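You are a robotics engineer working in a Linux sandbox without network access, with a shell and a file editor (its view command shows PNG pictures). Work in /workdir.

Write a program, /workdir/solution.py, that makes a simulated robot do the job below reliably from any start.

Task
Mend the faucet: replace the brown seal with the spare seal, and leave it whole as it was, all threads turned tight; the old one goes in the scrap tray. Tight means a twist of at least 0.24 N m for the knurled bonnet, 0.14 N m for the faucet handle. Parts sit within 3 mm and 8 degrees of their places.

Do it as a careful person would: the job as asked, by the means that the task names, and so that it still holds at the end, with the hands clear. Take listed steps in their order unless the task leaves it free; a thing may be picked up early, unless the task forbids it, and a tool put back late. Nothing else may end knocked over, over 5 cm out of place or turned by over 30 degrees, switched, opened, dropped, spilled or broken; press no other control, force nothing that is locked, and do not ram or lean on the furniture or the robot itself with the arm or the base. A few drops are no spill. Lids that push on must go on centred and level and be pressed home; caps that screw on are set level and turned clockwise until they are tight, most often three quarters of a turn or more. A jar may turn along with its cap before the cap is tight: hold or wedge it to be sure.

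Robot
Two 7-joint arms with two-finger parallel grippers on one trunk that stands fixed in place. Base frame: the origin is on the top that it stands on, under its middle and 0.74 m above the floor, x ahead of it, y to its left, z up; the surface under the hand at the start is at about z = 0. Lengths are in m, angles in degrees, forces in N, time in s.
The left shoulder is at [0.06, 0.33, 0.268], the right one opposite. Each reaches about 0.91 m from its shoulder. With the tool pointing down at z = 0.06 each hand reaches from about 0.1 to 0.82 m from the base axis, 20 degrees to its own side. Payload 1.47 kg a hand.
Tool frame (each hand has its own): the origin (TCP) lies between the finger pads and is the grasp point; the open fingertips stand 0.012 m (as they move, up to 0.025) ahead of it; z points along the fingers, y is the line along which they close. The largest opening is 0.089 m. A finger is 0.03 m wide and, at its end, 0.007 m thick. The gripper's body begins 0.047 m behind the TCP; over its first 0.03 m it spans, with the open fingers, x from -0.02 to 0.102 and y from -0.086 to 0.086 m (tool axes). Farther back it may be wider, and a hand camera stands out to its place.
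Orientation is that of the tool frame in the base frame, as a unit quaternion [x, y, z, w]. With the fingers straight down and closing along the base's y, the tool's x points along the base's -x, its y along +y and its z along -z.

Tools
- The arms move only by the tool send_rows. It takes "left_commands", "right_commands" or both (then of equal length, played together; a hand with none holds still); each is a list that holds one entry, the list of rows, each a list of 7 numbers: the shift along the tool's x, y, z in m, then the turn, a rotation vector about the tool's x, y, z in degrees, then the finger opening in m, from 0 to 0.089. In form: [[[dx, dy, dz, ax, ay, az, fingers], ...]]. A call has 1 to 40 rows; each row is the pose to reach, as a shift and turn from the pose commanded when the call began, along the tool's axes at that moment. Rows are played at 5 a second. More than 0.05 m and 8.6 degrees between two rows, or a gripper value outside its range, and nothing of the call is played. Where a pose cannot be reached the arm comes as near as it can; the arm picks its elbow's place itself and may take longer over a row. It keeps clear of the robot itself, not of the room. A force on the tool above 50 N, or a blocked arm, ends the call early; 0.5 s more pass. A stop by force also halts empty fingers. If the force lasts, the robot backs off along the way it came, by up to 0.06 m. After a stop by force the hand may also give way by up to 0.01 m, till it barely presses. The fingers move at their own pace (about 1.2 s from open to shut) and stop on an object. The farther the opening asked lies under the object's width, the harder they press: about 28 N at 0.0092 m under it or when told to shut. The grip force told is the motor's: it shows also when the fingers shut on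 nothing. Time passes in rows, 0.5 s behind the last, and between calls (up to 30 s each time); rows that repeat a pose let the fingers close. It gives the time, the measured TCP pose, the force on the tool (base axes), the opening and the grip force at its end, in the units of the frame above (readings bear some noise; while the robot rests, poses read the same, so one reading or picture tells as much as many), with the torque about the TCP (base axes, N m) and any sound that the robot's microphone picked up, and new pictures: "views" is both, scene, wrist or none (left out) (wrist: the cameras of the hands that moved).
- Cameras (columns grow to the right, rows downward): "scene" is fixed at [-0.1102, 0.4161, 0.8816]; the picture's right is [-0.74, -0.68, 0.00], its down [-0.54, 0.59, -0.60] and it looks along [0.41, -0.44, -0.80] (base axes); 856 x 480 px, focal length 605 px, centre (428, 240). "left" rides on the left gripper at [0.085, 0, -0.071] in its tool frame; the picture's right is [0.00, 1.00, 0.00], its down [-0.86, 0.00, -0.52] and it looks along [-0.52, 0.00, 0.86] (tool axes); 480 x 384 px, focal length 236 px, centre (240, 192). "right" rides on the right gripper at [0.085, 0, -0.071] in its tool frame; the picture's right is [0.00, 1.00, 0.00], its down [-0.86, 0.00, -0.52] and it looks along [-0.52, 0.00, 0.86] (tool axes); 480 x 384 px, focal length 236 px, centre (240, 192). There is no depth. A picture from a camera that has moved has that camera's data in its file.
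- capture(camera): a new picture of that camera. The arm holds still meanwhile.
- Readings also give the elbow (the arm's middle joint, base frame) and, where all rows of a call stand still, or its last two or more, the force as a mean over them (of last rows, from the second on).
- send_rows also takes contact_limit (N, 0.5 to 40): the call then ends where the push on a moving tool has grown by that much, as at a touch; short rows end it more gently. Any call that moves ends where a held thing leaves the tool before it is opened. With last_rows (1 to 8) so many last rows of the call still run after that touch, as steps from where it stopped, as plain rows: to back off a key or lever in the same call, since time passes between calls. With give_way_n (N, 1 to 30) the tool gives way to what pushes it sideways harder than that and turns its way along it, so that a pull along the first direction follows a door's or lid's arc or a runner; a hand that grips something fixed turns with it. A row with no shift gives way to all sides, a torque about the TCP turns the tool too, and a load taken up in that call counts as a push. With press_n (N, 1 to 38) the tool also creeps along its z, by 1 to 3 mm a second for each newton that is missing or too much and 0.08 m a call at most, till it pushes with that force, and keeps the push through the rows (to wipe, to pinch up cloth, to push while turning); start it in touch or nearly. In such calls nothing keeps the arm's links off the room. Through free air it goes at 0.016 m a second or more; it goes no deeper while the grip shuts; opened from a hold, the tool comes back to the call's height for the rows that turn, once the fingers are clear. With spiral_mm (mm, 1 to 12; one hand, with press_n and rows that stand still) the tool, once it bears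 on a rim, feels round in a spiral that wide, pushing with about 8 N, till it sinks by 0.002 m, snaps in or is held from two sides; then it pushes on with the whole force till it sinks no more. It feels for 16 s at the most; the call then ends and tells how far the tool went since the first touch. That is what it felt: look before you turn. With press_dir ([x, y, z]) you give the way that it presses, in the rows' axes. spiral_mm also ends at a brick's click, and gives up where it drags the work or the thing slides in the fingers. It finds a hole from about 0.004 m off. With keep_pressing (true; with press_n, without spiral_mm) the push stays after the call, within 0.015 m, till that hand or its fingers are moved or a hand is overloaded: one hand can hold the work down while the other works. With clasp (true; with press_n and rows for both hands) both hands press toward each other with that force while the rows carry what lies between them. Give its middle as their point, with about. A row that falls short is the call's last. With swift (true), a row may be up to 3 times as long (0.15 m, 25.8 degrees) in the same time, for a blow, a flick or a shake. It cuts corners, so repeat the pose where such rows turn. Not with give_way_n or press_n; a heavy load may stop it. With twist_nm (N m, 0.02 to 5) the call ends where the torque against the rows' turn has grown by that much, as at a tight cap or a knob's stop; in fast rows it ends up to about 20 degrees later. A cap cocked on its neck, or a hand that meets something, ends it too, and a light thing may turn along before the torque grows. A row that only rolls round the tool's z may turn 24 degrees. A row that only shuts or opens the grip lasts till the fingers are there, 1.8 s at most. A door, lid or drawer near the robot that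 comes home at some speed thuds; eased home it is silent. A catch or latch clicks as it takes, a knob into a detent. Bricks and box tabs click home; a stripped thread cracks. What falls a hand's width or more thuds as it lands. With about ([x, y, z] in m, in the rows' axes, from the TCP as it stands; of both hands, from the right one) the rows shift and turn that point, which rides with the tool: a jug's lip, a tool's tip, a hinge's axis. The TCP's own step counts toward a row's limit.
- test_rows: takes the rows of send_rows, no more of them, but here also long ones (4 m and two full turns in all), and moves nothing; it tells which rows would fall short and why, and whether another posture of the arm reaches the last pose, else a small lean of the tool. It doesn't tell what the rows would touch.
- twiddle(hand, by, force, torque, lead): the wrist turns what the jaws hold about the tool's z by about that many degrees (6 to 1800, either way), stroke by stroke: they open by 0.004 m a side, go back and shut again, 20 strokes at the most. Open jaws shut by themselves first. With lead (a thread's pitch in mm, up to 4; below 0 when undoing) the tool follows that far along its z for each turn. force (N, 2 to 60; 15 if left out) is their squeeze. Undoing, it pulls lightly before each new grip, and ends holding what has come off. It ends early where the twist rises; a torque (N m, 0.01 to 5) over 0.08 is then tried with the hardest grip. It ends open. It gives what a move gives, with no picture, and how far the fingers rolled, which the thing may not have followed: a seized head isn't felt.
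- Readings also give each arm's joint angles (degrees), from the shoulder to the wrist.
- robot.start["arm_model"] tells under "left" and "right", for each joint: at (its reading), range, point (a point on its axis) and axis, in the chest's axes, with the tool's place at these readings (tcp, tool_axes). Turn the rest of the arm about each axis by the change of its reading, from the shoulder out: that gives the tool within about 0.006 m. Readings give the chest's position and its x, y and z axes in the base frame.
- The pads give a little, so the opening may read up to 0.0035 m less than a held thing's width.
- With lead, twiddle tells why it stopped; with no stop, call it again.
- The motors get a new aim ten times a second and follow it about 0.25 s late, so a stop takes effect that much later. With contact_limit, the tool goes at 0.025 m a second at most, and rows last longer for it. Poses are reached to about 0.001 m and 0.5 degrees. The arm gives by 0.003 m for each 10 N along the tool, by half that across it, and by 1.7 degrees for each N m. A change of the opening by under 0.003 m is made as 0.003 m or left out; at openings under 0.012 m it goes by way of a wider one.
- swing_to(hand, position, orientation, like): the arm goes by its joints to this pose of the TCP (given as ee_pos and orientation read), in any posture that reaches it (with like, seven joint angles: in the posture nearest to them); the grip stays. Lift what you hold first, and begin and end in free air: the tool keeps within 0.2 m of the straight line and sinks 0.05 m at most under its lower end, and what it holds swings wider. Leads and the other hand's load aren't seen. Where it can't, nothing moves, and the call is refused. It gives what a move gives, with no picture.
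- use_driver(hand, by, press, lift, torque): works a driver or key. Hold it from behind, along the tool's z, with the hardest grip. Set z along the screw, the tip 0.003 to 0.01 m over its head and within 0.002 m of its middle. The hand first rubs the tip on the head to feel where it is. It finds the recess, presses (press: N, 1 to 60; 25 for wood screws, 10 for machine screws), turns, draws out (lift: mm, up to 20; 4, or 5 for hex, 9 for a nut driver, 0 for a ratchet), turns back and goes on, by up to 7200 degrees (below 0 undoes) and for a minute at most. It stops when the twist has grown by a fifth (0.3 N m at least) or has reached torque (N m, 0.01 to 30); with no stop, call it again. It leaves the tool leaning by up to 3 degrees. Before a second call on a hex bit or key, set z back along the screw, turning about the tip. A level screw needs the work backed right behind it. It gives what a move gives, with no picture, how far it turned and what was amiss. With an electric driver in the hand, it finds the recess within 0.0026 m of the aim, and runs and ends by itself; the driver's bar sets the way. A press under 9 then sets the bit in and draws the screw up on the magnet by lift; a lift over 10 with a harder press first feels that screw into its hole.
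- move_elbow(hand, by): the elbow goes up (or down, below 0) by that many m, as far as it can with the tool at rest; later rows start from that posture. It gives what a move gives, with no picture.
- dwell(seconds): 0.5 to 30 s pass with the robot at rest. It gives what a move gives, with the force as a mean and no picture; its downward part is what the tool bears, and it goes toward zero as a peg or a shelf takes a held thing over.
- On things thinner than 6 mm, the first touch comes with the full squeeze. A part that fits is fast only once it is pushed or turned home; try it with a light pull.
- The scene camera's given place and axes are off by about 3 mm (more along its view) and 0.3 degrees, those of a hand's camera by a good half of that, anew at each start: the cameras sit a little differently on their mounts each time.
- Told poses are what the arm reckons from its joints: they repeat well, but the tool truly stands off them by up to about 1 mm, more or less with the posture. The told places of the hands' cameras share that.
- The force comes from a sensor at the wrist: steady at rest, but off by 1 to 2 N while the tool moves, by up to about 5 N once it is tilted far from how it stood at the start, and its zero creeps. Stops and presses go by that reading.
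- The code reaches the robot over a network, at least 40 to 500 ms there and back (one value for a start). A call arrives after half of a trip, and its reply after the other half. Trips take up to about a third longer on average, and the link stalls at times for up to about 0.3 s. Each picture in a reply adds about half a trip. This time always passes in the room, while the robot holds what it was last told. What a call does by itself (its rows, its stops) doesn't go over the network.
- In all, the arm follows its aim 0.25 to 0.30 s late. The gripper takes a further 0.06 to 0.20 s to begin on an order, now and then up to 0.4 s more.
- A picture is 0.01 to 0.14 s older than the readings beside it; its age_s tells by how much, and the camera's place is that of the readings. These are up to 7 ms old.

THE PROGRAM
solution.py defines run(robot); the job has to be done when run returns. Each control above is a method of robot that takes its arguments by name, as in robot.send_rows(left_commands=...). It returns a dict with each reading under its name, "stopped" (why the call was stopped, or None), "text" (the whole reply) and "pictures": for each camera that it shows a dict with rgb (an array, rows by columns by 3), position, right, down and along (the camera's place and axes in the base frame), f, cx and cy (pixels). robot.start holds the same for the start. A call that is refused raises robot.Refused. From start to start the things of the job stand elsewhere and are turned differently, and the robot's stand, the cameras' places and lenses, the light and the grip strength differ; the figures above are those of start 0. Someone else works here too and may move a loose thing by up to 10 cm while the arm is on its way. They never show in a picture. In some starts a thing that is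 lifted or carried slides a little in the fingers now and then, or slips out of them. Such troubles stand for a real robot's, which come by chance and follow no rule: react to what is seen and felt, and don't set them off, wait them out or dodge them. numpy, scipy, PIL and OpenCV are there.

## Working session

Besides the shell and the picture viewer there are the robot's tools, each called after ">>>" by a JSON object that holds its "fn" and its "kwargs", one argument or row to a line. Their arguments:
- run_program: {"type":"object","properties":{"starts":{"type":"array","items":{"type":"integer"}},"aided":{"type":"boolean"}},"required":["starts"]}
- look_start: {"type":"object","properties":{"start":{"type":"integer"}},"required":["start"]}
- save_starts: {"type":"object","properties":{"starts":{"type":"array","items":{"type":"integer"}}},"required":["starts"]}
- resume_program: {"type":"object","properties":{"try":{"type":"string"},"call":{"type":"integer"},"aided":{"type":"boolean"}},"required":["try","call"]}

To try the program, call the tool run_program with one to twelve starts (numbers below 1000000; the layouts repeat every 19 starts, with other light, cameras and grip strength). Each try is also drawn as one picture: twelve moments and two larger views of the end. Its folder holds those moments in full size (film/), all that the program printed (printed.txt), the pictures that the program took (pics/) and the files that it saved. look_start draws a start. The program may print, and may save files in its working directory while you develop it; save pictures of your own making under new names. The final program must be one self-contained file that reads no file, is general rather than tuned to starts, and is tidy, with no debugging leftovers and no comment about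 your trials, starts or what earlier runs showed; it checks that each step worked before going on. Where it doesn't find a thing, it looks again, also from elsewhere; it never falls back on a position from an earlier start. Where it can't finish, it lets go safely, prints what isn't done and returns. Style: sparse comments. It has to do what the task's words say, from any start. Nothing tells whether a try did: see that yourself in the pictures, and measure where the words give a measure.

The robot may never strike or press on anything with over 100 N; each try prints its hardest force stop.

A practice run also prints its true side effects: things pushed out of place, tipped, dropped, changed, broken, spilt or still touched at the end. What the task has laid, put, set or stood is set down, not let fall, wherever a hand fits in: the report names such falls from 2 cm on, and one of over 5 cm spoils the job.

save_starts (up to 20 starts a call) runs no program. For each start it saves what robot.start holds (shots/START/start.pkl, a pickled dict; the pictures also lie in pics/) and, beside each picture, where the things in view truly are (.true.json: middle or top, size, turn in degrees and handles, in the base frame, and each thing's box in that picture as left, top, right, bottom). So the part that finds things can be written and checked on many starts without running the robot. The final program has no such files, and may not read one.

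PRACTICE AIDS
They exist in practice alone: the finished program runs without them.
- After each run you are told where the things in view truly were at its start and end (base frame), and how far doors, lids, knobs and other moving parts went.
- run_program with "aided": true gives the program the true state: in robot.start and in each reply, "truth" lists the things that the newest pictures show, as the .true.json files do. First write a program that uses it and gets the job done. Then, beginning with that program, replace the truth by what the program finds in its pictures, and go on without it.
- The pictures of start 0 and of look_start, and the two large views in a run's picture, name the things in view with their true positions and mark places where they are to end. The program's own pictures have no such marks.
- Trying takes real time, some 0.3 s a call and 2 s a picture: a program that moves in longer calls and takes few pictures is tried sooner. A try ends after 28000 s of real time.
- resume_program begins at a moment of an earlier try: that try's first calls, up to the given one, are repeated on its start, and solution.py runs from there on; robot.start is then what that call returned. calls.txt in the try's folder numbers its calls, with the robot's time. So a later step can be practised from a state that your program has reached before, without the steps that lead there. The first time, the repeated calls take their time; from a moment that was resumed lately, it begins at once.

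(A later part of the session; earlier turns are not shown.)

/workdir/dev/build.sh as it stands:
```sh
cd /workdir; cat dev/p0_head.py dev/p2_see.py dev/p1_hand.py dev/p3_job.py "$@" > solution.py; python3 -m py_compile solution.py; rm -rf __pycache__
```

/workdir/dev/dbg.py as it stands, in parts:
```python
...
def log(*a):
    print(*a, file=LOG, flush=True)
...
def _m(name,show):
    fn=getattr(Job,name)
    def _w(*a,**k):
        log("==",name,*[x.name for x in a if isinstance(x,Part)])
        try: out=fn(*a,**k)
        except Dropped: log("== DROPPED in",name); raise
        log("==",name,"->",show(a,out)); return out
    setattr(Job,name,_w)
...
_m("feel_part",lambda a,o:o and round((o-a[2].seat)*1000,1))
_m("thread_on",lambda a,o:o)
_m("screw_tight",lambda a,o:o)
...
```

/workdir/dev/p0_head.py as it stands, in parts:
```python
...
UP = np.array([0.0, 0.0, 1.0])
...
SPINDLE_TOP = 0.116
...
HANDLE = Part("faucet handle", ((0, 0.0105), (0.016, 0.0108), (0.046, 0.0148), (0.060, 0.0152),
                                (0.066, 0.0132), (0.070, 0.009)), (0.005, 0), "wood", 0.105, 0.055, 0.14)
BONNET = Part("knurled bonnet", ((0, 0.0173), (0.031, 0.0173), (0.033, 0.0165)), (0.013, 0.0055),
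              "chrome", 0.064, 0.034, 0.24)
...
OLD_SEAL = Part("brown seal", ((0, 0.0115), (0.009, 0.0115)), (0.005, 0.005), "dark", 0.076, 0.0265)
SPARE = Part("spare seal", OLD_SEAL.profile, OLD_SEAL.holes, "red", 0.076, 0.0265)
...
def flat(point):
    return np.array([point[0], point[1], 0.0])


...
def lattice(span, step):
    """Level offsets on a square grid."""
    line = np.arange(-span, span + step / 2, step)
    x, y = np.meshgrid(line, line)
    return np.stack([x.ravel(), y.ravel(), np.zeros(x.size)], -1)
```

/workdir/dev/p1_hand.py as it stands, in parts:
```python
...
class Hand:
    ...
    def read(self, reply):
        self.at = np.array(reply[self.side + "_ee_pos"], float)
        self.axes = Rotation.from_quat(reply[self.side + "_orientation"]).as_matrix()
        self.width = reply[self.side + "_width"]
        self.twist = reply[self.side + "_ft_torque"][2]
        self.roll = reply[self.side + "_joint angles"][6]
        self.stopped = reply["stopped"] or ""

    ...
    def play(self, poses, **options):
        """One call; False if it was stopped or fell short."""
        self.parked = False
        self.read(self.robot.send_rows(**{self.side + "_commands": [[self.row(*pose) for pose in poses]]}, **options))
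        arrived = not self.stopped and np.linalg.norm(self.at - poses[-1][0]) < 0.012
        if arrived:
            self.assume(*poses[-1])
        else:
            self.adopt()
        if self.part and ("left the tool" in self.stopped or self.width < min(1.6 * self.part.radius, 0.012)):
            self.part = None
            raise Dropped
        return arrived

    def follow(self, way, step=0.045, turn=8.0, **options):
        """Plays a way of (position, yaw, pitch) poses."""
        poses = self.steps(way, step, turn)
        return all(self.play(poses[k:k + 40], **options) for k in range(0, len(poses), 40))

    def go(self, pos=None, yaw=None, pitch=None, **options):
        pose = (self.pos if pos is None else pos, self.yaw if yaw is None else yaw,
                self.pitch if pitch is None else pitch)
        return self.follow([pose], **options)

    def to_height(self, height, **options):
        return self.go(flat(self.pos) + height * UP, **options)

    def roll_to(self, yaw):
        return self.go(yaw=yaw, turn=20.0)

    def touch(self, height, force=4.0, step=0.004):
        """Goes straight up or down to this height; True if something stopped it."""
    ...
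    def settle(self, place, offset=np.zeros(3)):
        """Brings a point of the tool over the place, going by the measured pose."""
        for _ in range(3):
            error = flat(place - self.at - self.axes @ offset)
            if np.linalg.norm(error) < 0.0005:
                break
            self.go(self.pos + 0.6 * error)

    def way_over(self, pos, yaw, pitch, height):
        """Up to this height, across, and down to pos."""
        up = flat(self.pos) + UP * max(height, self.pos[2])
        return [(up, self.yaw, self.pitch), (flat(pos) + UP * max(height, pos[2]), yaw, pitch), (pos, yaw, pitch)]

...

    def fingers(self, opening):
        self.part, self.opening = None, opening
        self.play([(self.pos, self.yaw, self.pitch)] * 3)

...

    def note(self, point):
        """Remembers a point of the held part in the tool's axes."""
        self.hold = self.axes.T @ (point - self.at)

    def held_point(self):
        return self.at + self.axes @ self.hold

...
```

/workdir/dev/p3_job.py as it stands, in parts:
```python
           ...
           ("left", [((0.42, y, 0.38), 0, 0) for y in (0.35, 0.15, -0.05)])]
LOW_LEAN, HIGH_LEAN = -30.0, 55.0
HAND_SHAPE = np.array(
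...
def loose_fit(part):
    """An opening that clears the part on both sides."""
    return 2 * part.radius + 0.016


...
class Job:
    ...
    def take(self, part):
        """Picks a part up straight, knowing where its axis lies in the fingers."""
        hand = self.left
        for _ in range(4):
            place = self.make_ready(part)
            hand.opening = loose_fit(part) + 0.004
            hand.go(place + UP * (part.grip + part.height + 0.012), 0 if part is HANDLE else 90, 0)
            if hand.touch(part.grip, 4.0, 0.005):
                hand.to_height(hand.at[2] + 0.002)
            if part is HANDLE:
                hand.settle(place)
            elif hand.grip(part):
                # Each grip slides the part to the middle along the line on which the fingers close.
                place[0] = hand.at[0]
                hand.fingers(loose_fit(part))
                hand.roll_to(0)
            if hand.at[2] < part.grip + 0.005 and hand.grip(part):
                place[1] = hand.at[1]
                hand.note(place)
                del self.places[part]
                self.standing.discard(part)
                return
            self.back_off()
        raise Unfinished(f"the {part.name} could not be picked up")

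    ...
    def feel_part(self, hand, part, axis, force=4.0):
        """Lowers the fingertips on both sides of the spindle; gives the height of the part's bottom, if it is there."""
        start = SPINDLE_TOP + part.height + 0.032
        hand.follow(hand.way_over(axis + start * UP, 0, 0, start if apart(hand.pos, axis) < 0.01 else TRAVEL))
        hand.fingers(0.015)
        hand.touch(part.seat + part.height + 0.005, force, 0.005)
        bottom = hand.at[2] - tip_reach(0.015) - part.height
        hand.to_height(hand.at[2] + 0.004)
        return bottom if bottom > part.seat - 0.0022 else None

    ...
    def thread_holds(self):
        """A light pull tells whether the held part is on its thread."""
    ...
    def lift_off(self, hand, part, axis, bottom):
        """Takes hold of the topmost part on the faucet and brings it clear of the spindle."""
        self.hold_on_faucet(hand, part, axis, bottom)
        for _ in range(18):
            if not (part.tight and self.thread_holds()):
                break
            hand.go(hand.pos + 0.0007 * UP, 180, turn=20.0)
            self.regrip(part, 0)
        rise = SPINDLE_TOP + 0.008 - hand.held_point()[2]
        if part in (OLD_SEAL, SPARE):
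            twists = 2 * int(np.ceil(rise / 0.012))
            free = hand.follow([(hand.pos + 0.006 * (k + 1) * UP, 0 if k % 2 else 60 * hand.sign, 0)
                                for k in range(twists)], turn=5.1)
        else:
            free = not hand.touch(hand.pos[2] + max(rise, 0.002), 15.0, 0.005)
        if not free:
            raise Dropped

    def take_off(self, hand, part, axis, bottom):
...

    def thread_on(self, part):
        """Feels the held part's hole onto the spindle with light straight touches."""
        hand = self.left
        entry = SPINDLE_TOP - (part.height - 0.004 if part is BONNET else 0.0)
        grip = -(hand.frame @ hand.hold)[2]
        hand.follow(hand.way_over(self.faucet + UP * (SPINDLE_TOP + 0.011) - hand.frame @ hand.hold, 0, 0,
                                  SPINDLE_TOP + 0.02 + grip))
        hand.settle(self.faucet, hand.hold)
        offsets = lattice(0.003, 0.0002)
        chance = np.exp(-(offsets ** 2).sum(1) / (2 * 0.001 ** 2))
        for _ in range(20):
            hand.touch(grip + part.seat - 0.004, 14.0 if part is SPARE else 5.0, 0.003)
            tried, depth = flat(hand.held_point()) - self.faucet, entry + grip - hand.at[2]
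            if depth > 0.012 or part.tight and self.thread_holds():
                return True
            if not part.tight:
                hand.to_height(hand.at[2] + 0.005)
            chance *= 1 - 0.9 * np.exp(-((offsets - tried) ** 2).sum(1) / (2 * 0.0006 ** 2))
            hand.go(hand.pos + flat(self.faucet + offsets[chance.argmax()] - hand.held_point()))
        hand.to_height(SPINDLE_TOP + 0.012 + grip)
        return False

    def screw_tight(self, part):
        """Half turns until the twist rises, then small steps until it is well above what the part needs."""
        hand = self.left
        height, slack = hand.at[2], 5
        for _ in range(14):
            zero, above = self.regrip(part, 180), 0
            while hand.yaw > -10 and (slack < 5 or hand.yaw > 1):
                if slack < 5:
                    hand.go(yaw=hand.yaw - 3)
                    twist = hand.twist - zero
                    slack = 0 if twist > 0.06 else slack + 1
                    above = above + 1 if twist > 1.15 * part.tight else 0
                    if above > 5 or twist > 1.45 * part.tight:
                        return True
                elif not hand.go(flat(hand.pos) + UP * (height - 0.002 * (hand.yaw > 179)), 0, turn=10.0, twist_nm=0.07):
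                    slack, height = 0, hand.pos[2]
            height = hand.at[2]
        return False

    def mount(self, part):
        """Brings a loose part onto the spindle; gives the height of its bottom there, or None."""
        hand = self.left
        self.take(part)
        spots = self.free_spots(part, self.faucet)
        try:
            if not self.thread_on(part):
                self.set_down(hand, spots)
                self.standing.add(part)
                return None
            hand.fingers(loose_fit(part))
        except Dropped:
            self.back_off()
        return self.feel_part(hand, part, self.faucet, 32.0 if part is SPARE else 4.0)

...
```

```bash
cd /workdir; f=runs/027_start0/log.txt; cut -c1-170 $f | sed 's/the force on the tool changed by a/STOP/; s/<[a-z_<]*//' | tail -32; grep -n "^.*lift_off" $f | cut -c1-170 | head; wc -l solution.py
```

```text
== take spare seal
517.3 l inspect [140.2, 114.5, 140.7] y-0 w59.5 F[0.1, 0.2, 0.3] t0.01 
  # find_loose spare seal 1.00 [139.0, 115.4, 4.5] ax[0.0, 0.0, 1.0] lv0.0 0.1s
520.5 l take [140.7, 114.1, 48.1] y90 w42.8 F[-0.2, 0.4, 0.3] t0.0 
522.1 l to_height [140.1, 114.7, 27.2] y90 w42.8 F[-0.1, -0.2, 0.6] t0.0 
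523.8 l fingers [140.1, 114.9, 27.1] y90 w18.7 F[-0.1, 0.2, 0.7] t0.0 
525.4 l fingers [140.1, 114.9, 27.1] y90 w38.4 F[-0.1, 0.3, 0.5] t0.0 
527.1 l roll_to [140.2, 114.7, 27.1] y-0 w38.4 F[-0.2, 0.1, 0.4] t-0.01 
528.8 l fingers [140.8, 114.0, 27.4] y-0 w18.7 F[-0.2, 0.0, 0.7] t-0.01 
== take -> [ 0.75  0.05 27.4 ]
530.2 l fingers [140.7, 114.0, 27.4] y-0 w16.7 F[0.1, 0.5, 0.9] t-0.02 
532.7 l  [270.4, 44.4, 150.4] y-0 w16.3 F[-0.1, 0.3, 0.5] t0.0  | spare [270, 44, 128] y157 t0
533.5 l  [269.9, 44.6, 149.9] y-0 w16.3 F[0.0, 0.1, 0.7] t-0.01  | spare [269, 44, 127] y157 t0
535.5 l to_height [269.6, 44.6, 143.4] y-0 w16.3 F[-0.2, 0.5, 1.1] t0.0 STOP | spare [269, 45, 120] y157 t0
536.8 l fingers [269.7, 44.1, 143.6] y-0 w20.4 F[-0.3, -3.2, 0.6] t-0.01  | spare [269, 44, 119] y157 t9
538.4 l to_height [270.3, 44.4, 141.7] y-0 w20.4 F[-0.7, -0.7, 4.8] t0.0  | spare [269, 44, 119] y157 t8
540.0 l fingers [270.4, 44.5, 141.6] y-0 w21.8 F[0.1, -0.4, 4.0] t0.0  | spare [269, 44, 119] y157 t7
543.0 l  [270.9, 44.5, 135.1] y0 w21.8 F[-1.6, 2.2, 10.0] t0.03  | spare [270, 44, 112] y158 t6
546.1 l  [270.9, 44.2, 127.4] y0 w21.1 F[-1.1, 1.7, 9.4] t0.03  | spare [270, 44, 105] y158 t3
549.1 l  [270.9, 44.5, 119.4] y0 w21.1 F[-2.3, 2.4, 11.5] t0.03  | spare [270, 44, 97] y158 t3
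552.1 l  [271.0, 44.5, 111.6] y-0 w21.1 F[-2.6, 2.6, 11.0] t0.02  | spare [270, 44, 90] y158 t3
554.2 l fingers [271.0, 44.5, 111.6] y-0 w39.4 F[-0.2, 0.1, 0.9] t-0.01 
== feel_part spare seal
555.6 l feel_part [269.3, 45.0, 157.3] y-0 w39.4 F[0.0, 0.2, 0.5] t-0.01 
557.2 l fingers [269.3, 45.0, 157.2] y-0 w14.3 F[-0.1, 0.0, 0.3] t0.0 
560.7 l to_height [270.6, 44.2, 109.9] y-0 w14.3 F[-0.1, 0.8, 2.0] t-0.01 STOP | spare [270, 44, 81] y157 t0
561.5 l to_height [269.7, 45.1, 114.2] y-0 w14.3 F[-0.1, 0.3, 0.2] t0.0 
== feel_part -> -0.3
563.1 l fingers [269.7, 45.1, 114.2] y-0 w38.4 F[0.0, 0.2, 0.2] t0.0 
564.0 l hold_on_faucet [269.6, 45.1, 102.3] y-0 w38.4 F[-0.3, 0.6, 0.5] t0.0 
565.6 l fingers [269.6, 44.4, 102.6] y-0 w21.1 F[-0.5, -2.1, 0.3] t-0.02 
572.5 l lift_off [270.6, 44.1, 119.1] y26 w15.6 F[0.0, 0.0, 0.8] t0.0 the held thing left the tool; the  | spare [270, 45, 89] y174 t5
37:402.4 l fingers<hold_on_faucet<lift_off [269.3, 44.9, 114.1] y-0 w38.4 F[0.2, 0.4, 0.2] t0.01 
38:403.2 l hold_on_faucet<lift_off [269.5, 44.7, 102.4] y-0 w38.4 F[0.3, 0.4, 0.1] t-0.01 
40:413.6 l lift_off [269.4, 44.9, 120.4] y40 w21.1 F[-0.3, 0.5, -5.2] t0.02  | spare [270, 46, 99] y-163 t0
41:422.3 l lift_off [269.4, 44.6, 141.3] y40 w21.1 F[-0.2, 0.1, -2.3] t0.01  | spare [270, 45, 120] y-163 t0
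42:426.1 l lift_off [269.5, 44.7, 150.3] y-0 w21.1 F[0.1, 0.4, -0.1] t0.0  | spare [270, 45, 134] y157 t0
75:480.9 l fingers<hold_on_faucet<lift_off [269.7, 45.2, 114.0] y0 w38.4 F[0.1, 0.2, 0.1] t-0.01 
76:481.7 l hold_on_faucet<lift_off [269.8, 44.7, 102.6] y0 w38.4 F[0.4, 0.2, 0.5] t0.0 
78:492.1 l lift_off [269.6, 44.8, 120.3] y40 w21.1 F[-0.1, -0.4, -5.8] t0.03  | spare [270, 45, 99] y-162 t0
79:500.8 l lift_off [270.1, 45.2, 140.2] y40 w21.1 F[0.1, 0.1, -5.8] t0.0  | spare [270, 45, 116] y-163 t0
80:509.4 l lift_off [269.8, 45.2, 162.4] y-0 w21.1 F[-0.1, 0.0, 0.1] t0.0  | spare [270, 45, 139] y157 t0
1169 solution.py
```

```bash
cd /workdir; python3 - <<'E'
s=open('dev/p1_hand.py').read()
a=s.index('    def fingers'); b=s.index('    def note')
s=s[:a]+'''    def fingers(self, opening, holding=None):
        self.part, self.opening = holding, opening
        self.play([(self.pos, self.yaw, self.pitch)] * 3)

    def grip(self, part):
        """Shuts on the part; True if the opening shows that it is this part."""
        self.fingers(0.0)
        if -(0.012 if part is SPARE else 0.004) < self.width - 2 * part.radius < 0.0015:
            self.part = part
        return self.part is part

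    def wring(self, height):
        """Goes to this height while turning to and fro; False if it was stopped."""
        count = 2 * max(int(np.ceil(abs(height - self.pos[2]) / 0.01)), 1)
        heights = np.linspace(self.pos[2], height, count + 1)[1:]
        return self.follow([(flat(self.pos) + z * UP, 0 if k % 2 else 45 * self.sign, 0)
                            for k, z in enumerate(heights)], turn=6.0)

'''+s[b:]
s=s.replace('self.width < min(1.6 * self.part.radius, 0.012)','self.width < 0.011')
open('dev/p1_hand.py','w').write(s)

s=open('dev/p3_job.py').read()
s=s.replace('''        rise = SPINDLE_TOP + 0.008 - hand.held_point()[2]
        if part in (OLD_SEAL, SPARE):
            twists = 2 * int(np.ceil(rise / 0.012))
            free = hand.follow([(hand.pos + 0.006 * (k + 1) * UP, 0 if k % 2 else 60 * hand.sign, 0)
                                for k in range(twists)], turn=5.1)
        else:
            free = not hand.touch(hand.pos[2] + max(rise, 0.002), 15.0, 0.005)
        if not free:
            raise Dropped
''','''        clear = hand.pos[2] + max(SPINDLE_TOP + 0.008 - hand.held_point()[2], 0.002)
        if not (hand.wring(clear) if part in (OLD_SEAL, SPARE) else not hand.touch(clear, 15.0, 0.005)):
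            raise Dropped
''')
s=s.replace("return bottom if bottom > part.seat - 0.0022 else None","return bottom if bottom > part.seat - (0.002 if part is BONNET else 0.004) else None")
s=s.replace('''            if part is HANDLE:
                hand.settle(place)
            elif hand.grip(part):
                # Each grip slides the part to the middle along the line on which the fingers close.
                place[0] = hand.at[0]
                hand.fingers(loose_fit(part))
                hand.roll_to(0)
            if hand.at[2] < part.grip + 0.005 and hand.grip(part):
                place[1] = hand.at[1]
''','''            if part is HANDLE:
                hand.settle(place)
            held = hand.at[2] < part.grip + 0.005 and hand.grip(part)
            if held and part is not HANDLE:
                # Each grip slides the part to the middle along the line on which the fingers close.
                place[0] = hand.at[0]
                hand.fingers(loose_fit(part))
                hand.roll_to(0)
                if part is SPARE:
                    hand.fingers(SOFT_GRIP, part)
                else:
                    held = hand.grip(part)
            if held:
                place[1] = hand.at[1]
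''')
s=s.replace('''LOW_LEAN, HIGH''','''SOFT_GRIP = 0.0188      # holds the rubber seal and leaves its hole round
LOW_LEAN, HIGH''')
a=s.index('    def thread_on'); b=s.index('    def screw_tight')
s=s[:a]+'''    def line_up(self):
        """Brings the held part over the spindle; gives the height of the TCP over the part's bottom."""
        hand = self.left
        below = hand.frame @ hand.hold
        hand.follow(hand.way_over(self.faucet + UP * (SPINDLE_TOP + 0.01) - below, 0, 0, SPINDLE_TOP + 0.02 - below[2]))
        hand.settle(self.faucet, hand.hold)
        return -below[2]

    def push_on(self, seal):
        """Starts the seal on the spindle in a soft grip, then works it down in a hard one."""
        hand, grip = self.left, self.line_up()
        hand.touch(SPINDLE_TOP + grip - 0.005, 3.0, 0.0015)
        hand.to_height(hand.at[2] - 0.004, step=0.001)
        hand.fingers(0.0, seal)
        if hand.width < 0.0195:     # with the spindle in it, it would stay round
            return False
        hand.wring(seal.seat + grip + 0.004)
        return True

    def slip_on(self, part):
        """Feels the held part's hole down the spindle with light straight touches."""
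        hand, grip = self.left, self.line_up()
        offsets = lattice(0.003, 0.0002)
        chance = np.exp(-(offsets ** 2).sum(1) / (2 * 0.001 ** 2))
        for attempt in range(16):
            hand.touch(part.seat + grip - 0.004, 5.0, 0.0025)
            tried, bottom = flat(hand.held_point()) - self.faucet, hand.at[2] - grip
            if part.tight:
                if self.thread_holds():
                    return True
            elif bottom < (part.seat if attempt < 5 else SPINDLE_TOP - 0.017) + 0.008:
                return True
            else:
                hand.to_height(hand.at[2] + 0.004)
            chance *= 1 - 0.9 * np.exp(-((offsets - tried) ** 2).sum(1) / (2 * 0.0006 ** 2))
            hand.go(hand.pos + flat(self.faucet + offsets[chance.argmax()] - hand.held_point()))
        return False

'''+s[b:]
s=s.replace("if not self.thread_on(part):","if not (self.push_on if part is SPARE else self.slip_on)(part):")
open('dev/p3_job.py','w').write(s)
s=open('dev/dbg.py').read()
s=s.replace('_m("thread_on",lambda a,o:o)','_m("slip_on",lambda a,o:o)\n_m("push_on",lambda a,o:o)')
open('dev/dbg.py','w').write(s)
E
cat > dev/ov.sh <<'E'
# overview of a run's log
for d in "$@"; do echo "#### $d"; awk '/^[0-9]/{t=int($1)} /^== (take_off|put_on|scrap|shift|feel_axis|take|slip_on|push_on|screw_tight|feel_part) [a-z]/{next} /^== (take_off|put_on|scrap|shift|take|feel_axis) ->/{next} /find_tray/{if($3<0.5)next} /^==|#/{sub(/^== |^  # /,""); sub(/find_loose /,""); sub(/ ax\[0.0, 0.0, 1.0\]/,""); sub(/ lv0.0 /," "); sub(/ [0-9.]+s$/,""); printf "%s %s; ", t, substr($0,1,90)}' $d/log.txt; echo; done
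E
cat > dev/sh.sh <<'E'
awk -v a=$2 -v b=$3 '/^[0-9]/{t=$1} t>=a&&t<=b' runs/$1/log.txt | sed 's/the force on the tool changed by a/STOP/; s/the torque grew by the amount aske/TWIST/; s/<[a-z_<]*//; s/, /,/g' | cut -c1-${4:-140}
E
sh dev/build.sh dev/dbg.py
```

```text
  File "solution.py", line 735
    options = [(yaw, SOFT_GRIP = 0.0188      # holds the rubber seal and leaves its hole round
                     ^^^^^^^^^^^^^^^^^^
SyntaxError: invalid syntax. Maybe you meant '==' or ':=' instead of '='?
```

>>> {"fn": "run_program", "kwargs": {
  "starts": [39,49],
  "aided": true
}}

```text
start 39: the program crashed; ended at 0 s after 0 calls; force stops 0; side effects: none; picture: runs/028_start39/film.png
truly, at the start (base frame, m): spare seal middle [0.301, 0.137, 0.015], turned 17.0 degrees; knurled bonnet middle [0.27, -0.105, 0.08], turned -90.0 degrees; faucet handle middle [0.27, -0.105, 0.14], turned -90.0 degrees; scrap top [0.29, -0.405, 0.004], turned -90.0 degrees; faucet leaflet middle [0.566, -0.174, 0.133], turned -88.0 degrees
truly, at the end (base frame, m): spare seal middle [0.301, 0.137, 0.015], turned 17.0 degrees; knurled bonnet middle [0.27, -0.105, 0.08], turned -90.0 degrees; faucet handle middle [0.27, -0.105, 0.14], turned -90.0 degrees; scrap top [0.29, -0.405, 0.004], turned -90.0 degrees; faucet leaflet middle [0.566, -0.174, 0.133], turned -88.0 degrees
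Traceback (most recent call last):
  File "solution.py", line 735
    options = [(yaw, SOFT_GRIP = 0.0188      # holds the rubber seal and leaves its hole round
                     ^^^^^^^^^^^^^^^^^^
SyntaxError: invalid syntax. Maybe you meant '==' or ':=' instead of '='?

start 49: the program crashed; ended at 0 s after 0 calls; force stops 0; side effects: none; picture: runs/028_start49/film.png
truly, at the start (base frame, m): spare seal middle [0.11, 0.23, 0.005], turned -112.0 degrees; knurled bonnet middle [0.27, -0.005, 0.08], turned -90.0 degrees; faucet handle middle [0.27, -0.005, 0.14], turned -90.0 degrees; scrap top [0.29, -0.305, 0.004], turned -90.0 degrees; scrap tray middle [0.29, -0.305, 0.01], turned -90.0 degrees; faucet leaflet middle [0.584, 0.098, 0.133], turned -75.0 degrees
truly, at the end (base frame, m): spare seal middle [0.11, 0.23, 0.005], turned -112.0 degrees; knurled bonnet middle [0.27, -0.005, 0.08], turned -90.0 degrees; faucet handle middle [0.27, -0.005, 0.14], turned -90.0 degrees; scrap top [0.29, -0.305, 0.004], turned -90.0 degrees; scrap tray middle [0.29, -0.305, 0.01], turned -90.0 degrees; faucet leaflet middle [0.584, 0.098, 0.133], turned -75.0 degrees
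Traceback (most recent call last):
  File "solution.py", line 735
    options = [(yaw, SOFT_GRIP = 0.0188      # holds the rubber seal and leaves its hole round
                     ^^^^^^^^^^^^^^^^^^
SyntaxError: invalid syntax. Maybe you meant '==' or ':=' instead of '='?
```

```bash
cd /workdir; sh dev/ov.sh runs/028_*
```

```text
#### runs/028_start39

#### runs/028_start49
awk: fatal: cannot open file `runs/028_start39/log.txt' for reading: No such file or directory
awk: fatal: cannot open file `runs/028_start49/log.txt' for reading: No such file or directory
```

```bash
cd /workdir; python3 - <<'E'
s=open('dev/p3_job.py').read()
k='SOFT_GRIP = 0.0188      # holds the rubber seal and leaves its hole round\n'
i=s.index(k)+len(k)
s=s[:i]+s[i:].replace(k,'')
open('dev/p3_job.py','w').write(s)
E
grep -n "LOW_LEAN" dev/p3_job.py; sh dev/build.sh dev/dbg.py && python3 -c "import runpy,os; os.chdir('/tmp'); runpy.run_path('/workdir/solution.py'); print('ok')"
```

```text
10:LOW_LEAN, HIGH_LEAN = -30.0, 55.0
253:            options = [(yaw, LOW_LEAN, HIGH_LEAN) for yaw in yaws] + [(yaw, 0, 0) for yaw in yaws]
258:                options += [(yaw, LOW_LEAN, HIGH_LEAN) for yaw in ([top + 180] if part.tight else [top, top + 180])]
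301:                    cost += self.awkwardness(end, bearing(axis) + 180, LOW_LEAN, part)
ok
```

>>> {"fn": "run_program", "kwargs": {
  "starts": [39,49],
  "aided": true
}}

```text
start 39: the program ran to its end; ended at 713 s after 393 calls; force stops 0; side effects: none; picture: runs/029_start39/film.png
truly, at the start (base frame, m): spare seal middle [0.301, 0.137, 0.015], turned 17.0 degrees; knurled bonnet middle [0.27, -0.105, 0.08], turned -90.0 degrees; faucet handle middle [0.27, -0.105, 0.14], turned -90.0 degrees; scrap top [0.29, -0.405, 0.004], turned -90.0 degrees; faucet leaflet middle [0.566, -0.174, 0.133], turned -88.0 degrees
truly, at the end (base frame, m): knurled bonnet middle [0.27, -0.105, 0.081], turned 104.0 degrees; faucet handle middle [0.27, -0.105, 0.14], turned 83.0 degrees; brown seal middle [0.291, -0.405, 0.009], turned -90.0 degrees; scrap top [0.29, -0.405, 0.004], turned -90.0 degrees; scrap tray middle [0.29, -0.405, 0.01], turned -90.0 degrees
The faucet is mended.

start 49: the program ran to its end; ended at 832 s after 438 calls; force stops 0; side effects: none; picture: runs/029_start49/film.png
truly, at the start (base frame, m): spare seal middle [0.11, 0.23, 0.005], turned -112.0 degrees; knurled bonnet middle [0.27, -0.005, 0.08], turned -90.0 degrees; faucet handle middle [0.27, -0.005, 0.14], turned -90.0 degrees; scrap top [0.29, -0.305, 0.004], turned -90.0 degrees; scrap tray middle [0.29, -0.305, 0.01], turned -90.0 degrees; faucet leaflet middle [0.584, 0.098, 0.133], turned -75.0 degrees
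truly, at the end (base frame, m): knurled bonnet middle [0.27, -0.005, 0.081], turned 81.0 degrees; faucet handle middle [0.27, -0.005, 0.14], turned -99.0 degrees; brown seal middle [0.29, -0.3, 0.009], turned -90.0 degrees; scrap top [0.29, -0.305, 0.004], turned -90.0 degrees; scrap tray middle [0.29, -0.305, 0.01], turned -90.0 degrees
The faucet is mended.
```

```bash
cd /workdir; sh dev/ov.sh runs/029_*
```

```text
#### runs/029_start39
9 find_faucet 0.59 [270.9, -100.7, 140.0] lv0.105; 40 likely_places spare seal[[0.3, 0.138], [0.255, -0.165]]; 44 spare seal 0.99 [301.9, 138.5, 14.5] lv0.01; 61 spare seal 0.99 [201.1, 76.0, 4.5]; 156 faucet handle 0.79 [150.6, -130.8, 35.0]; 260 knurled bonnet 0.89 [381.8, -231.4, 16.5]; 278 white pressure ring 0.93 [381.9, 50.9, 4.0]; 284 find_tray 0.75 [290.0, -405.0, 20.0] ax[1.0, 0.0, 0.0]; 290 find_tray 0.72 [290.0, -405.0, 20.0] ax[1.0, 0.0, 0.0]; 358 brown seal 0.68 [290.8, -403.7, 4.5]; 368 find_tray 0.64 [290.0, -405.0, 20.0] ax[1.0, 0.0, 0.0]; 374 spare seal 0.99 [201.3, 75.8, 4.5]; 411 push_on -> True; 421 feel_part -> 0.0; 424 white pressure ring 0.94 [382.1, 50.7, 4.0]; 443 slip_on -> True; 450 feel_part -> 0.0; 453 knurled bonnet 0.88 [382.0, -232.0, 16.5]; 477 slip_on -> True; 486 feel_part -> 4.5; 572 screw_tight -> True; 581 feel_part -> 0.0; 583 faucet handle 0.78 [150.2, -130.8, 35.0]; 600 slip_on -> True; 607 feel_part -> 3.4; 698 screw_tight -> True; 706 feel_part -> -1.1; 
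#### runs/029_start49
12 find_faucet 0.69 [271.6, -6.1, 140.0] lv0.105; 51 likely_places spare seal[[0.111, 0.228], [0.252, -0.111]]; 62 spare seal 0.99 [111.8, 232.1, 4.5]; 99 spare seal 0.99 [217.3, 173.2, 4.5]; 199 faucet handle 0.78 [271.6, -132.9, 35.0]; 310 knurled bonnet 0.85 [149.1, -108.4, 16.5]; 330 white pressure ring 0.94 [145.8, 113.7, 4.0]; 337 find_tray 0.78 [295.0, -310.0, 20.0] ax[1.0, 0.0, 0.0]; 337 find_tray 0.72 [295.0, -300.0, 20.0] ax[1.0, 0.0, 0.0]; 344 find_tray 0.65 [290.0, -300.0, 20.0] ax[1.0, 0.0, 0.0]; 411 brown seal 0.74 [289.7, -300.1, 14.5] lv0.01; 417 find_tray 0.59 [290.0, -310.0, 20.0] ax[1.0, 0.0, 0.0]; 425 spare seal 0.99 [216.9, 173.0, 4.5]; 463 push_on -> True; 474 feel_part -> -0.1; 477 white pressure ring 0.92 [146.2, 113.3, 4.0]; 506 slip_on -> True; 515 feel_part -> -0.4; 518 knurled bonnet 0.85 [149.3, -108.4, 16.5]; 548 slip_on -> True; 558 feel_part -> 4.2; 667 screw_tight -> True; 682 feel_part -> -0.4; 685 faucet handle 0.79 [271.6, -133.5, 35.0]; 704 slip_on -> True; 712 feel_part -> 3.0; 815 screw_tight -> True; 825 feel_part -> -1.6; 
```

```bash
cd /workdir; for r in 029_start39 029_start49; do grep -B14 "screw_tight -> " runs/$r/log.txt | grep -v "^--" | sed 's/the torque grew by the amount aske/TWIST/' | awk '/^==/{print; next} {printf "%s %s %s %s| ", $7,$8,$12,($13=="TWIST"?"TW":"")}'; done; sh dev/sh.sh 029_start49 486 548 110
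```

```text
y-0 w34.7 t0.05 | y-0 w50.3 t0.02 | y-180 w50.3 t0.02 | y-180 w50.3 t0.02 | y-180 w34.7 t0.02 | y21 w34.7 t-0.09 TW| y19 w34.7 t0.19 | y16 w34.7 t0.31 | y13 w34.7 t0.26 | y10 w34.7 t0.21 | y7 w34.3 t0.14 | y4 w34.0 t0.13 | y1 w33.7 t0.3 | y-2 w34.0 t0.41 | == screw_tight -> True
y0 w29.9 t0.05 | y0 w46.9 t0.02 | y-179 w46.9 t0.03 | y-180 w46.9 t0.02 | y-180 w30.3 t0.02 | y0 w30.3 t0.06 | y0 w46.9 t0.02 | y-179 w46.9 t0.01 | y-179 w29.9 t0.02 | y6 w29.9 t-0.1 TW| y4 w29.9 t0.16 | y1 w29.9 t0.18 | y-2 w29.9 t0.21 | y-5 w29.9 t0.25 | == screw_tight -> True
y-180 w50.4 t-0.01 | y180 w50.4 t-0.01 | y-180 w50.4 t-0.01 | y180 w34.8 t-0.02 | y0 w34.8 t0.07 TW| y-2 w34.8 t0.15 | y-5 w34.8 t0.21 | y-8 w34.8 t0.25 | y-11 w34.8 t0.2 | y-12 w49.9 t-0.01 | y-180 w49.9 t-0.02 | y-180 w49.9 t-0.01 | y-180 w34.8 t-0.07 | y178 w34.8 t0.37 | == screw_tight -> True
y0 w30.4 t-0.01 | y0 w46.8 t-0.01 | y-180 w46.8 t-0.01 | y-180 w30.4 t-0.01 | y-0 w30.4 t0.03 | y0 w46.8 t-0.01 | y-180 w46.8 t0.0 | y-180 w29.9 t-0.01 | y5 w29.9 t-0.11 TW| y3 w29.9 t0.11 | y-0 w29.9 t0.13 | y-4 w29.9 t0.16 | y-6 w29.9 t0.2 | y-9 w29.9 t0.23 | == screw_tight -> True
487.5 l fingers [143.5,114.7,26.1] y90 w38.7 F[-0.7,0.6,-0.1] t-0.01 
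489.4 l roll_to [143.5,115.0,26.2] y-0 w38.7 F[-0.7,0.8,0.0] t-0.01 
491.5 l fingers [143.5,115.1,26.1] y-0 w22.9 F[-0.7,0.6,0.1] t-0.01  | white [144,115,4] y-90 t0
== take -> [-0.05  0.   26.1 ]
== slip_on white pressure ring
494.3 l line_up [270.6,-4.5,151.5] y-0 w22.9 F[-0.8,0.5,-0.3] t-0.02  | white [271,-5,130] y-90 t0
495.4 l settle [270.3,-4.3,151.8] y-0 w22.9 F[-0.7,0.4,-0.2] t-0.01  | white [270,-5,130] y-90 t0
496.5 l settle [268.8,-4.8,151.8] y-0 w22.9 F[-0.7,0.4,-0.2] t-0.01  | white [269,-5,130] y-90 t0
497.6 l settle [269.9,-5.2,151.7] y-0 w22.9 F[-0.6,0.5,-0.2] t-0.01  | white [270,-6,130] y-90 t0
500.7 l to_height [269.9,-5.2,129.4] y-0 w22.9 F[-0.6,0.7,-0.3] t-0.01 STOP | white [270,-6,108] y-90 t0
501.8 l to_height [270.0,-5.3,134.3] y-0 w22.9 F[-0.6,0.5,-0.3] t-0.01  | white [270,-6,112] y-90 t0
502.8 l slip_on [269.6,-4.1,133.9] y-0 w22.9 F[-0.7,0.3,-0.3] t-0.01  | white [270,-4,112] y-90 t0
506.1 l to_height [269.3,-4.4,110.6] y-0 w22.9 F[-0.7,0.7,0.6] t-0.01 STOP | white [269,-5,89] y-90 t0
== slip_on -> True
508.0 l fingers [269.3,-4.5,110.6] y-0 w38.7 F[-0.7,0.7,-0.1] t-0.01 
== feel_part white pressure ring
509.7 l feel_part [270.3,-3.9,156.4] y-0 w38.7 F[-0.6,0.4,-0.3] t-0.01 
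511.6 l fingers [270.2,-3.9,156.2] y-0 w14.8 F[-0.6,0.5,-0.3] t-0.01 
514.5 l to_height [269.7,-4.5,117.8] y-0 w14.8 F[-0.9,0.3,0.5] t0.0 STOP | white [270,-5,89] y-90 t0
515.6 l to_height [269.9,-4.4,122.0] y-0 w14.8 F[-0.7,0.5,-0.1] t-0.01 
== feel_part -> -0.4
== put_on -> None
== put_on knurled bonnet
== take knurled bonnet
518.8 l inspect [146.9,-108.1,140.1] y-0 w60.1 F[-0.6,0.4,-0.2] t-0.01 
  # find_loose knurled bonnet 0.85 [149.3,-108.4,16.5] ax[0.0,0.0,1.0] lv0.0 0.3s
522.9 l take [147.1,-107.8,79.0] y90 w54.1 F[-0.7,0.5,-0.1] t-0.01 
525.6 l to_height [147.6,-107.7,33.7] y90 w54.1 F[-0.5,0.5,-0.2] t-0.01 
527.7 l fingers [147.7,-107.5,33.6] y90 w34.8 F[-0.7,0.4,-0.1] t-0.01  | knurl [148,-108,17] y89 t0
529.6 l fingers [147.7,-107.5,33.5] y90 w50.4 F[-0.5,0.6,-0.2] t-0.02 
531.5 l roll_to [146.6,-107.7,34.2] y-0 w50.4 F[-0.3,0.8,-0.5] t-0.02 
533.6 l fingers [147.0,-107.7,34.1] y0 w34.8 F[-0.6,0.6,-0.2] t-0.02 
== take -> [-0.63 -0.   34.1 ]
== slip_on knurled bonnet
536.4 l line_up [269.2,-4.2,160.1] y0 w34.8 F[-0.7,0.5,-1.2] t-0.02  | knurl [270,-5,143] y89 t0
537.5 l settle [269.2,-4.4,159.8] y0 w34.8 F[-0.7,0.6,-1.1] t-0.01  | knurl [270,-5,142] y89 t0
538.5 l settle [269.2,-4.4,159.8] y0 w34.8 F[-0.7,0.6,-1.3] t-0.01 
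539.6 l settle [268.6,-5.4,160.0] y0 w34.8 F[-0.7,0.7,-1.6] t-0.01  | knurl [269,-6,142] y89 t0
545.6 l to_height [269.1,-4.8,102.5] y0 w34.8 F[-1.2,1.3,-0.1] t-0.03 STOP | knurl [270,-5,85] y89 t0
547.0 l to_height [269.0,-5.1,102.5] y0 w34.8 F[-0.9,0.6,-1.0] t-0.02 STOP
```

View /workdir/runs/029_start49/film.png

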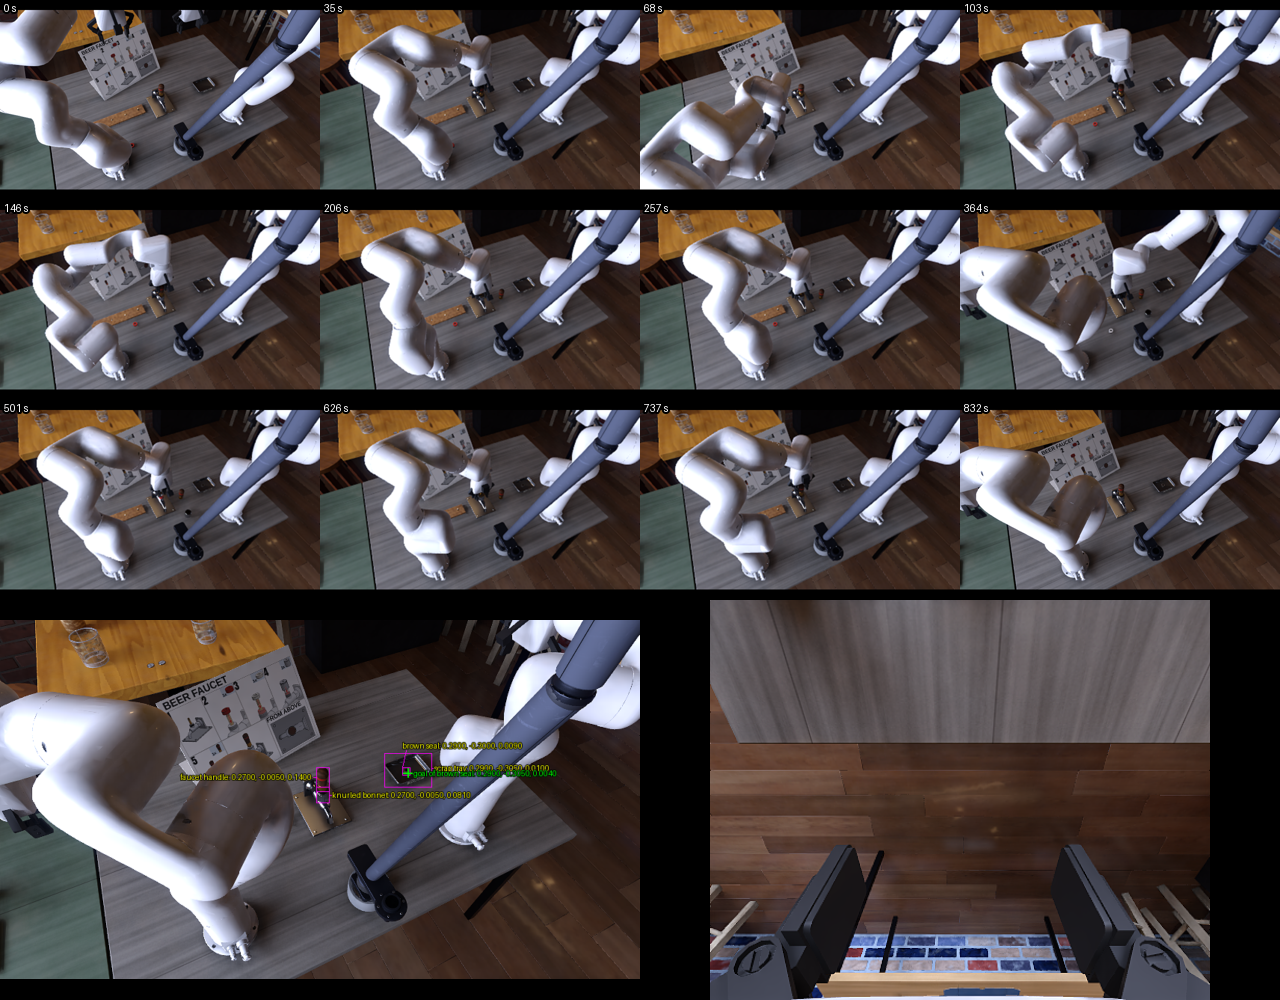

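```bash
cd /workdir; cat > dev/ov.py <<'E'
import sys,re,os
for d in sys.argv[1:]:
    if not os.path.exists(d+'/log.txt'): print(d,'no log'); continue
    t=0; out=[]; touches=0; shifts=0; tw=0; maxF=0; tilt=0; inop=None
    for l in open(d+'/log.txt'):
        l=l.strip()
        if l[0].isdigit():
            t=int(float(l.split()[0]))
            if 'touch<slip_on' in l: touches+=1
            m=re.search(r'F\[(.*?)\] t(\S+)',l); F=max(abs(float(x)) for x in m[1].split(',')); tw=float(m[2])
            if F>18: out.append(f'{t}:F{F:.0f}@{l.split()[2][:22]}')
            if 'SHORT' in l or 'block' in l: out.append(f'{t}:SHORT@{l.split()[2][:22]}')
            if 'thud' in l or 'crack' in l: out.append(f'{t}:SOUND')
            if inop:
                for x in re.findall(r' y-?\d+ t(\d+)(?: |$)',l): tilt=max(tilt,int(x))
        elif l.startswith('# find_loose'):
            m=re.search(r'find_loose (\w+).*? (-?\d\.\d\d) \[(.*?)\] ax\[(.*?)\]',l); ax=m[4].split(', ')
            if float(m[2])<{'spare':.9,'faucet':.65,'knurled':.75,'white':.8,'brown':.62}[m[1]] or float(ax[2])<.5: out.append(f"{t}:{m[1][:5]}{m[2]}@{','.join(str(round(float(x))) for x in m[3].split(', '))}/{','.join(ax) if float(ax[2])<.5 else 'up'}")
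        elif l.startswith('# find_faucet'): out.append('fa'+l.split()[2])
        elif l.startswith('# likely') and t>70: out.append(f'{t}:survey')
        elif l.startswith('== DROPPED'): out.append(f'{t}:DROP@{l.split()[-1]}')
        elif l.startswith('== SAB'): out.append(f'{t}:{l[3:]}')
        elif l.startswith('== shift') and '->' not in l: out.append(f'{t}:shift')
        elif re.match(r'== (slip_on|push_on) [a-z]',l): touches=0; tilt=0; inop=1
        elif re.match(r'== (slip_on|push_on) ->',l): out.append(f"{l[3:7]}{'' if 'True' in l else 'FAIL'}x{touches}t{tilt}"); inop=None
        elif l.startswith('== feel_part ->'): out.append('f'+l.split()[-1])
        elif l.startswith('== screw_tight ->'): out.append(f"tw{tw}{'' if 'True' in l else 'FAIL'}")
    print(d.split('/')[-1],t,' '.join(out))
E
python3 dev/ov.py runs/029_*; cp solution.py dev/v1_dbg.py
```

```text
029_start39 713 fa0.59 44:shift 249:SHORT@lower<set_down<take_of 250:SHORT@lower<set_down<take_of 251:SHORT@lower<set_down<take_of 252:SHORT@lower<set_down<take_of pushx0t1 f0.0 slipx1t0 f0.0 slipx1t0 f4.5 tw0.41 f0.0 slipx1t0 f3.4 tw0.25 f-1.1
029_start49 832 fa0.69 62:shift pushx0t1 f-0.1 slipx2t0 f-0.4 slipx1t0 f4.2 tw0.37 f-0.4 slipx1t0 f3.0 tw0.23 f-1.6
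```

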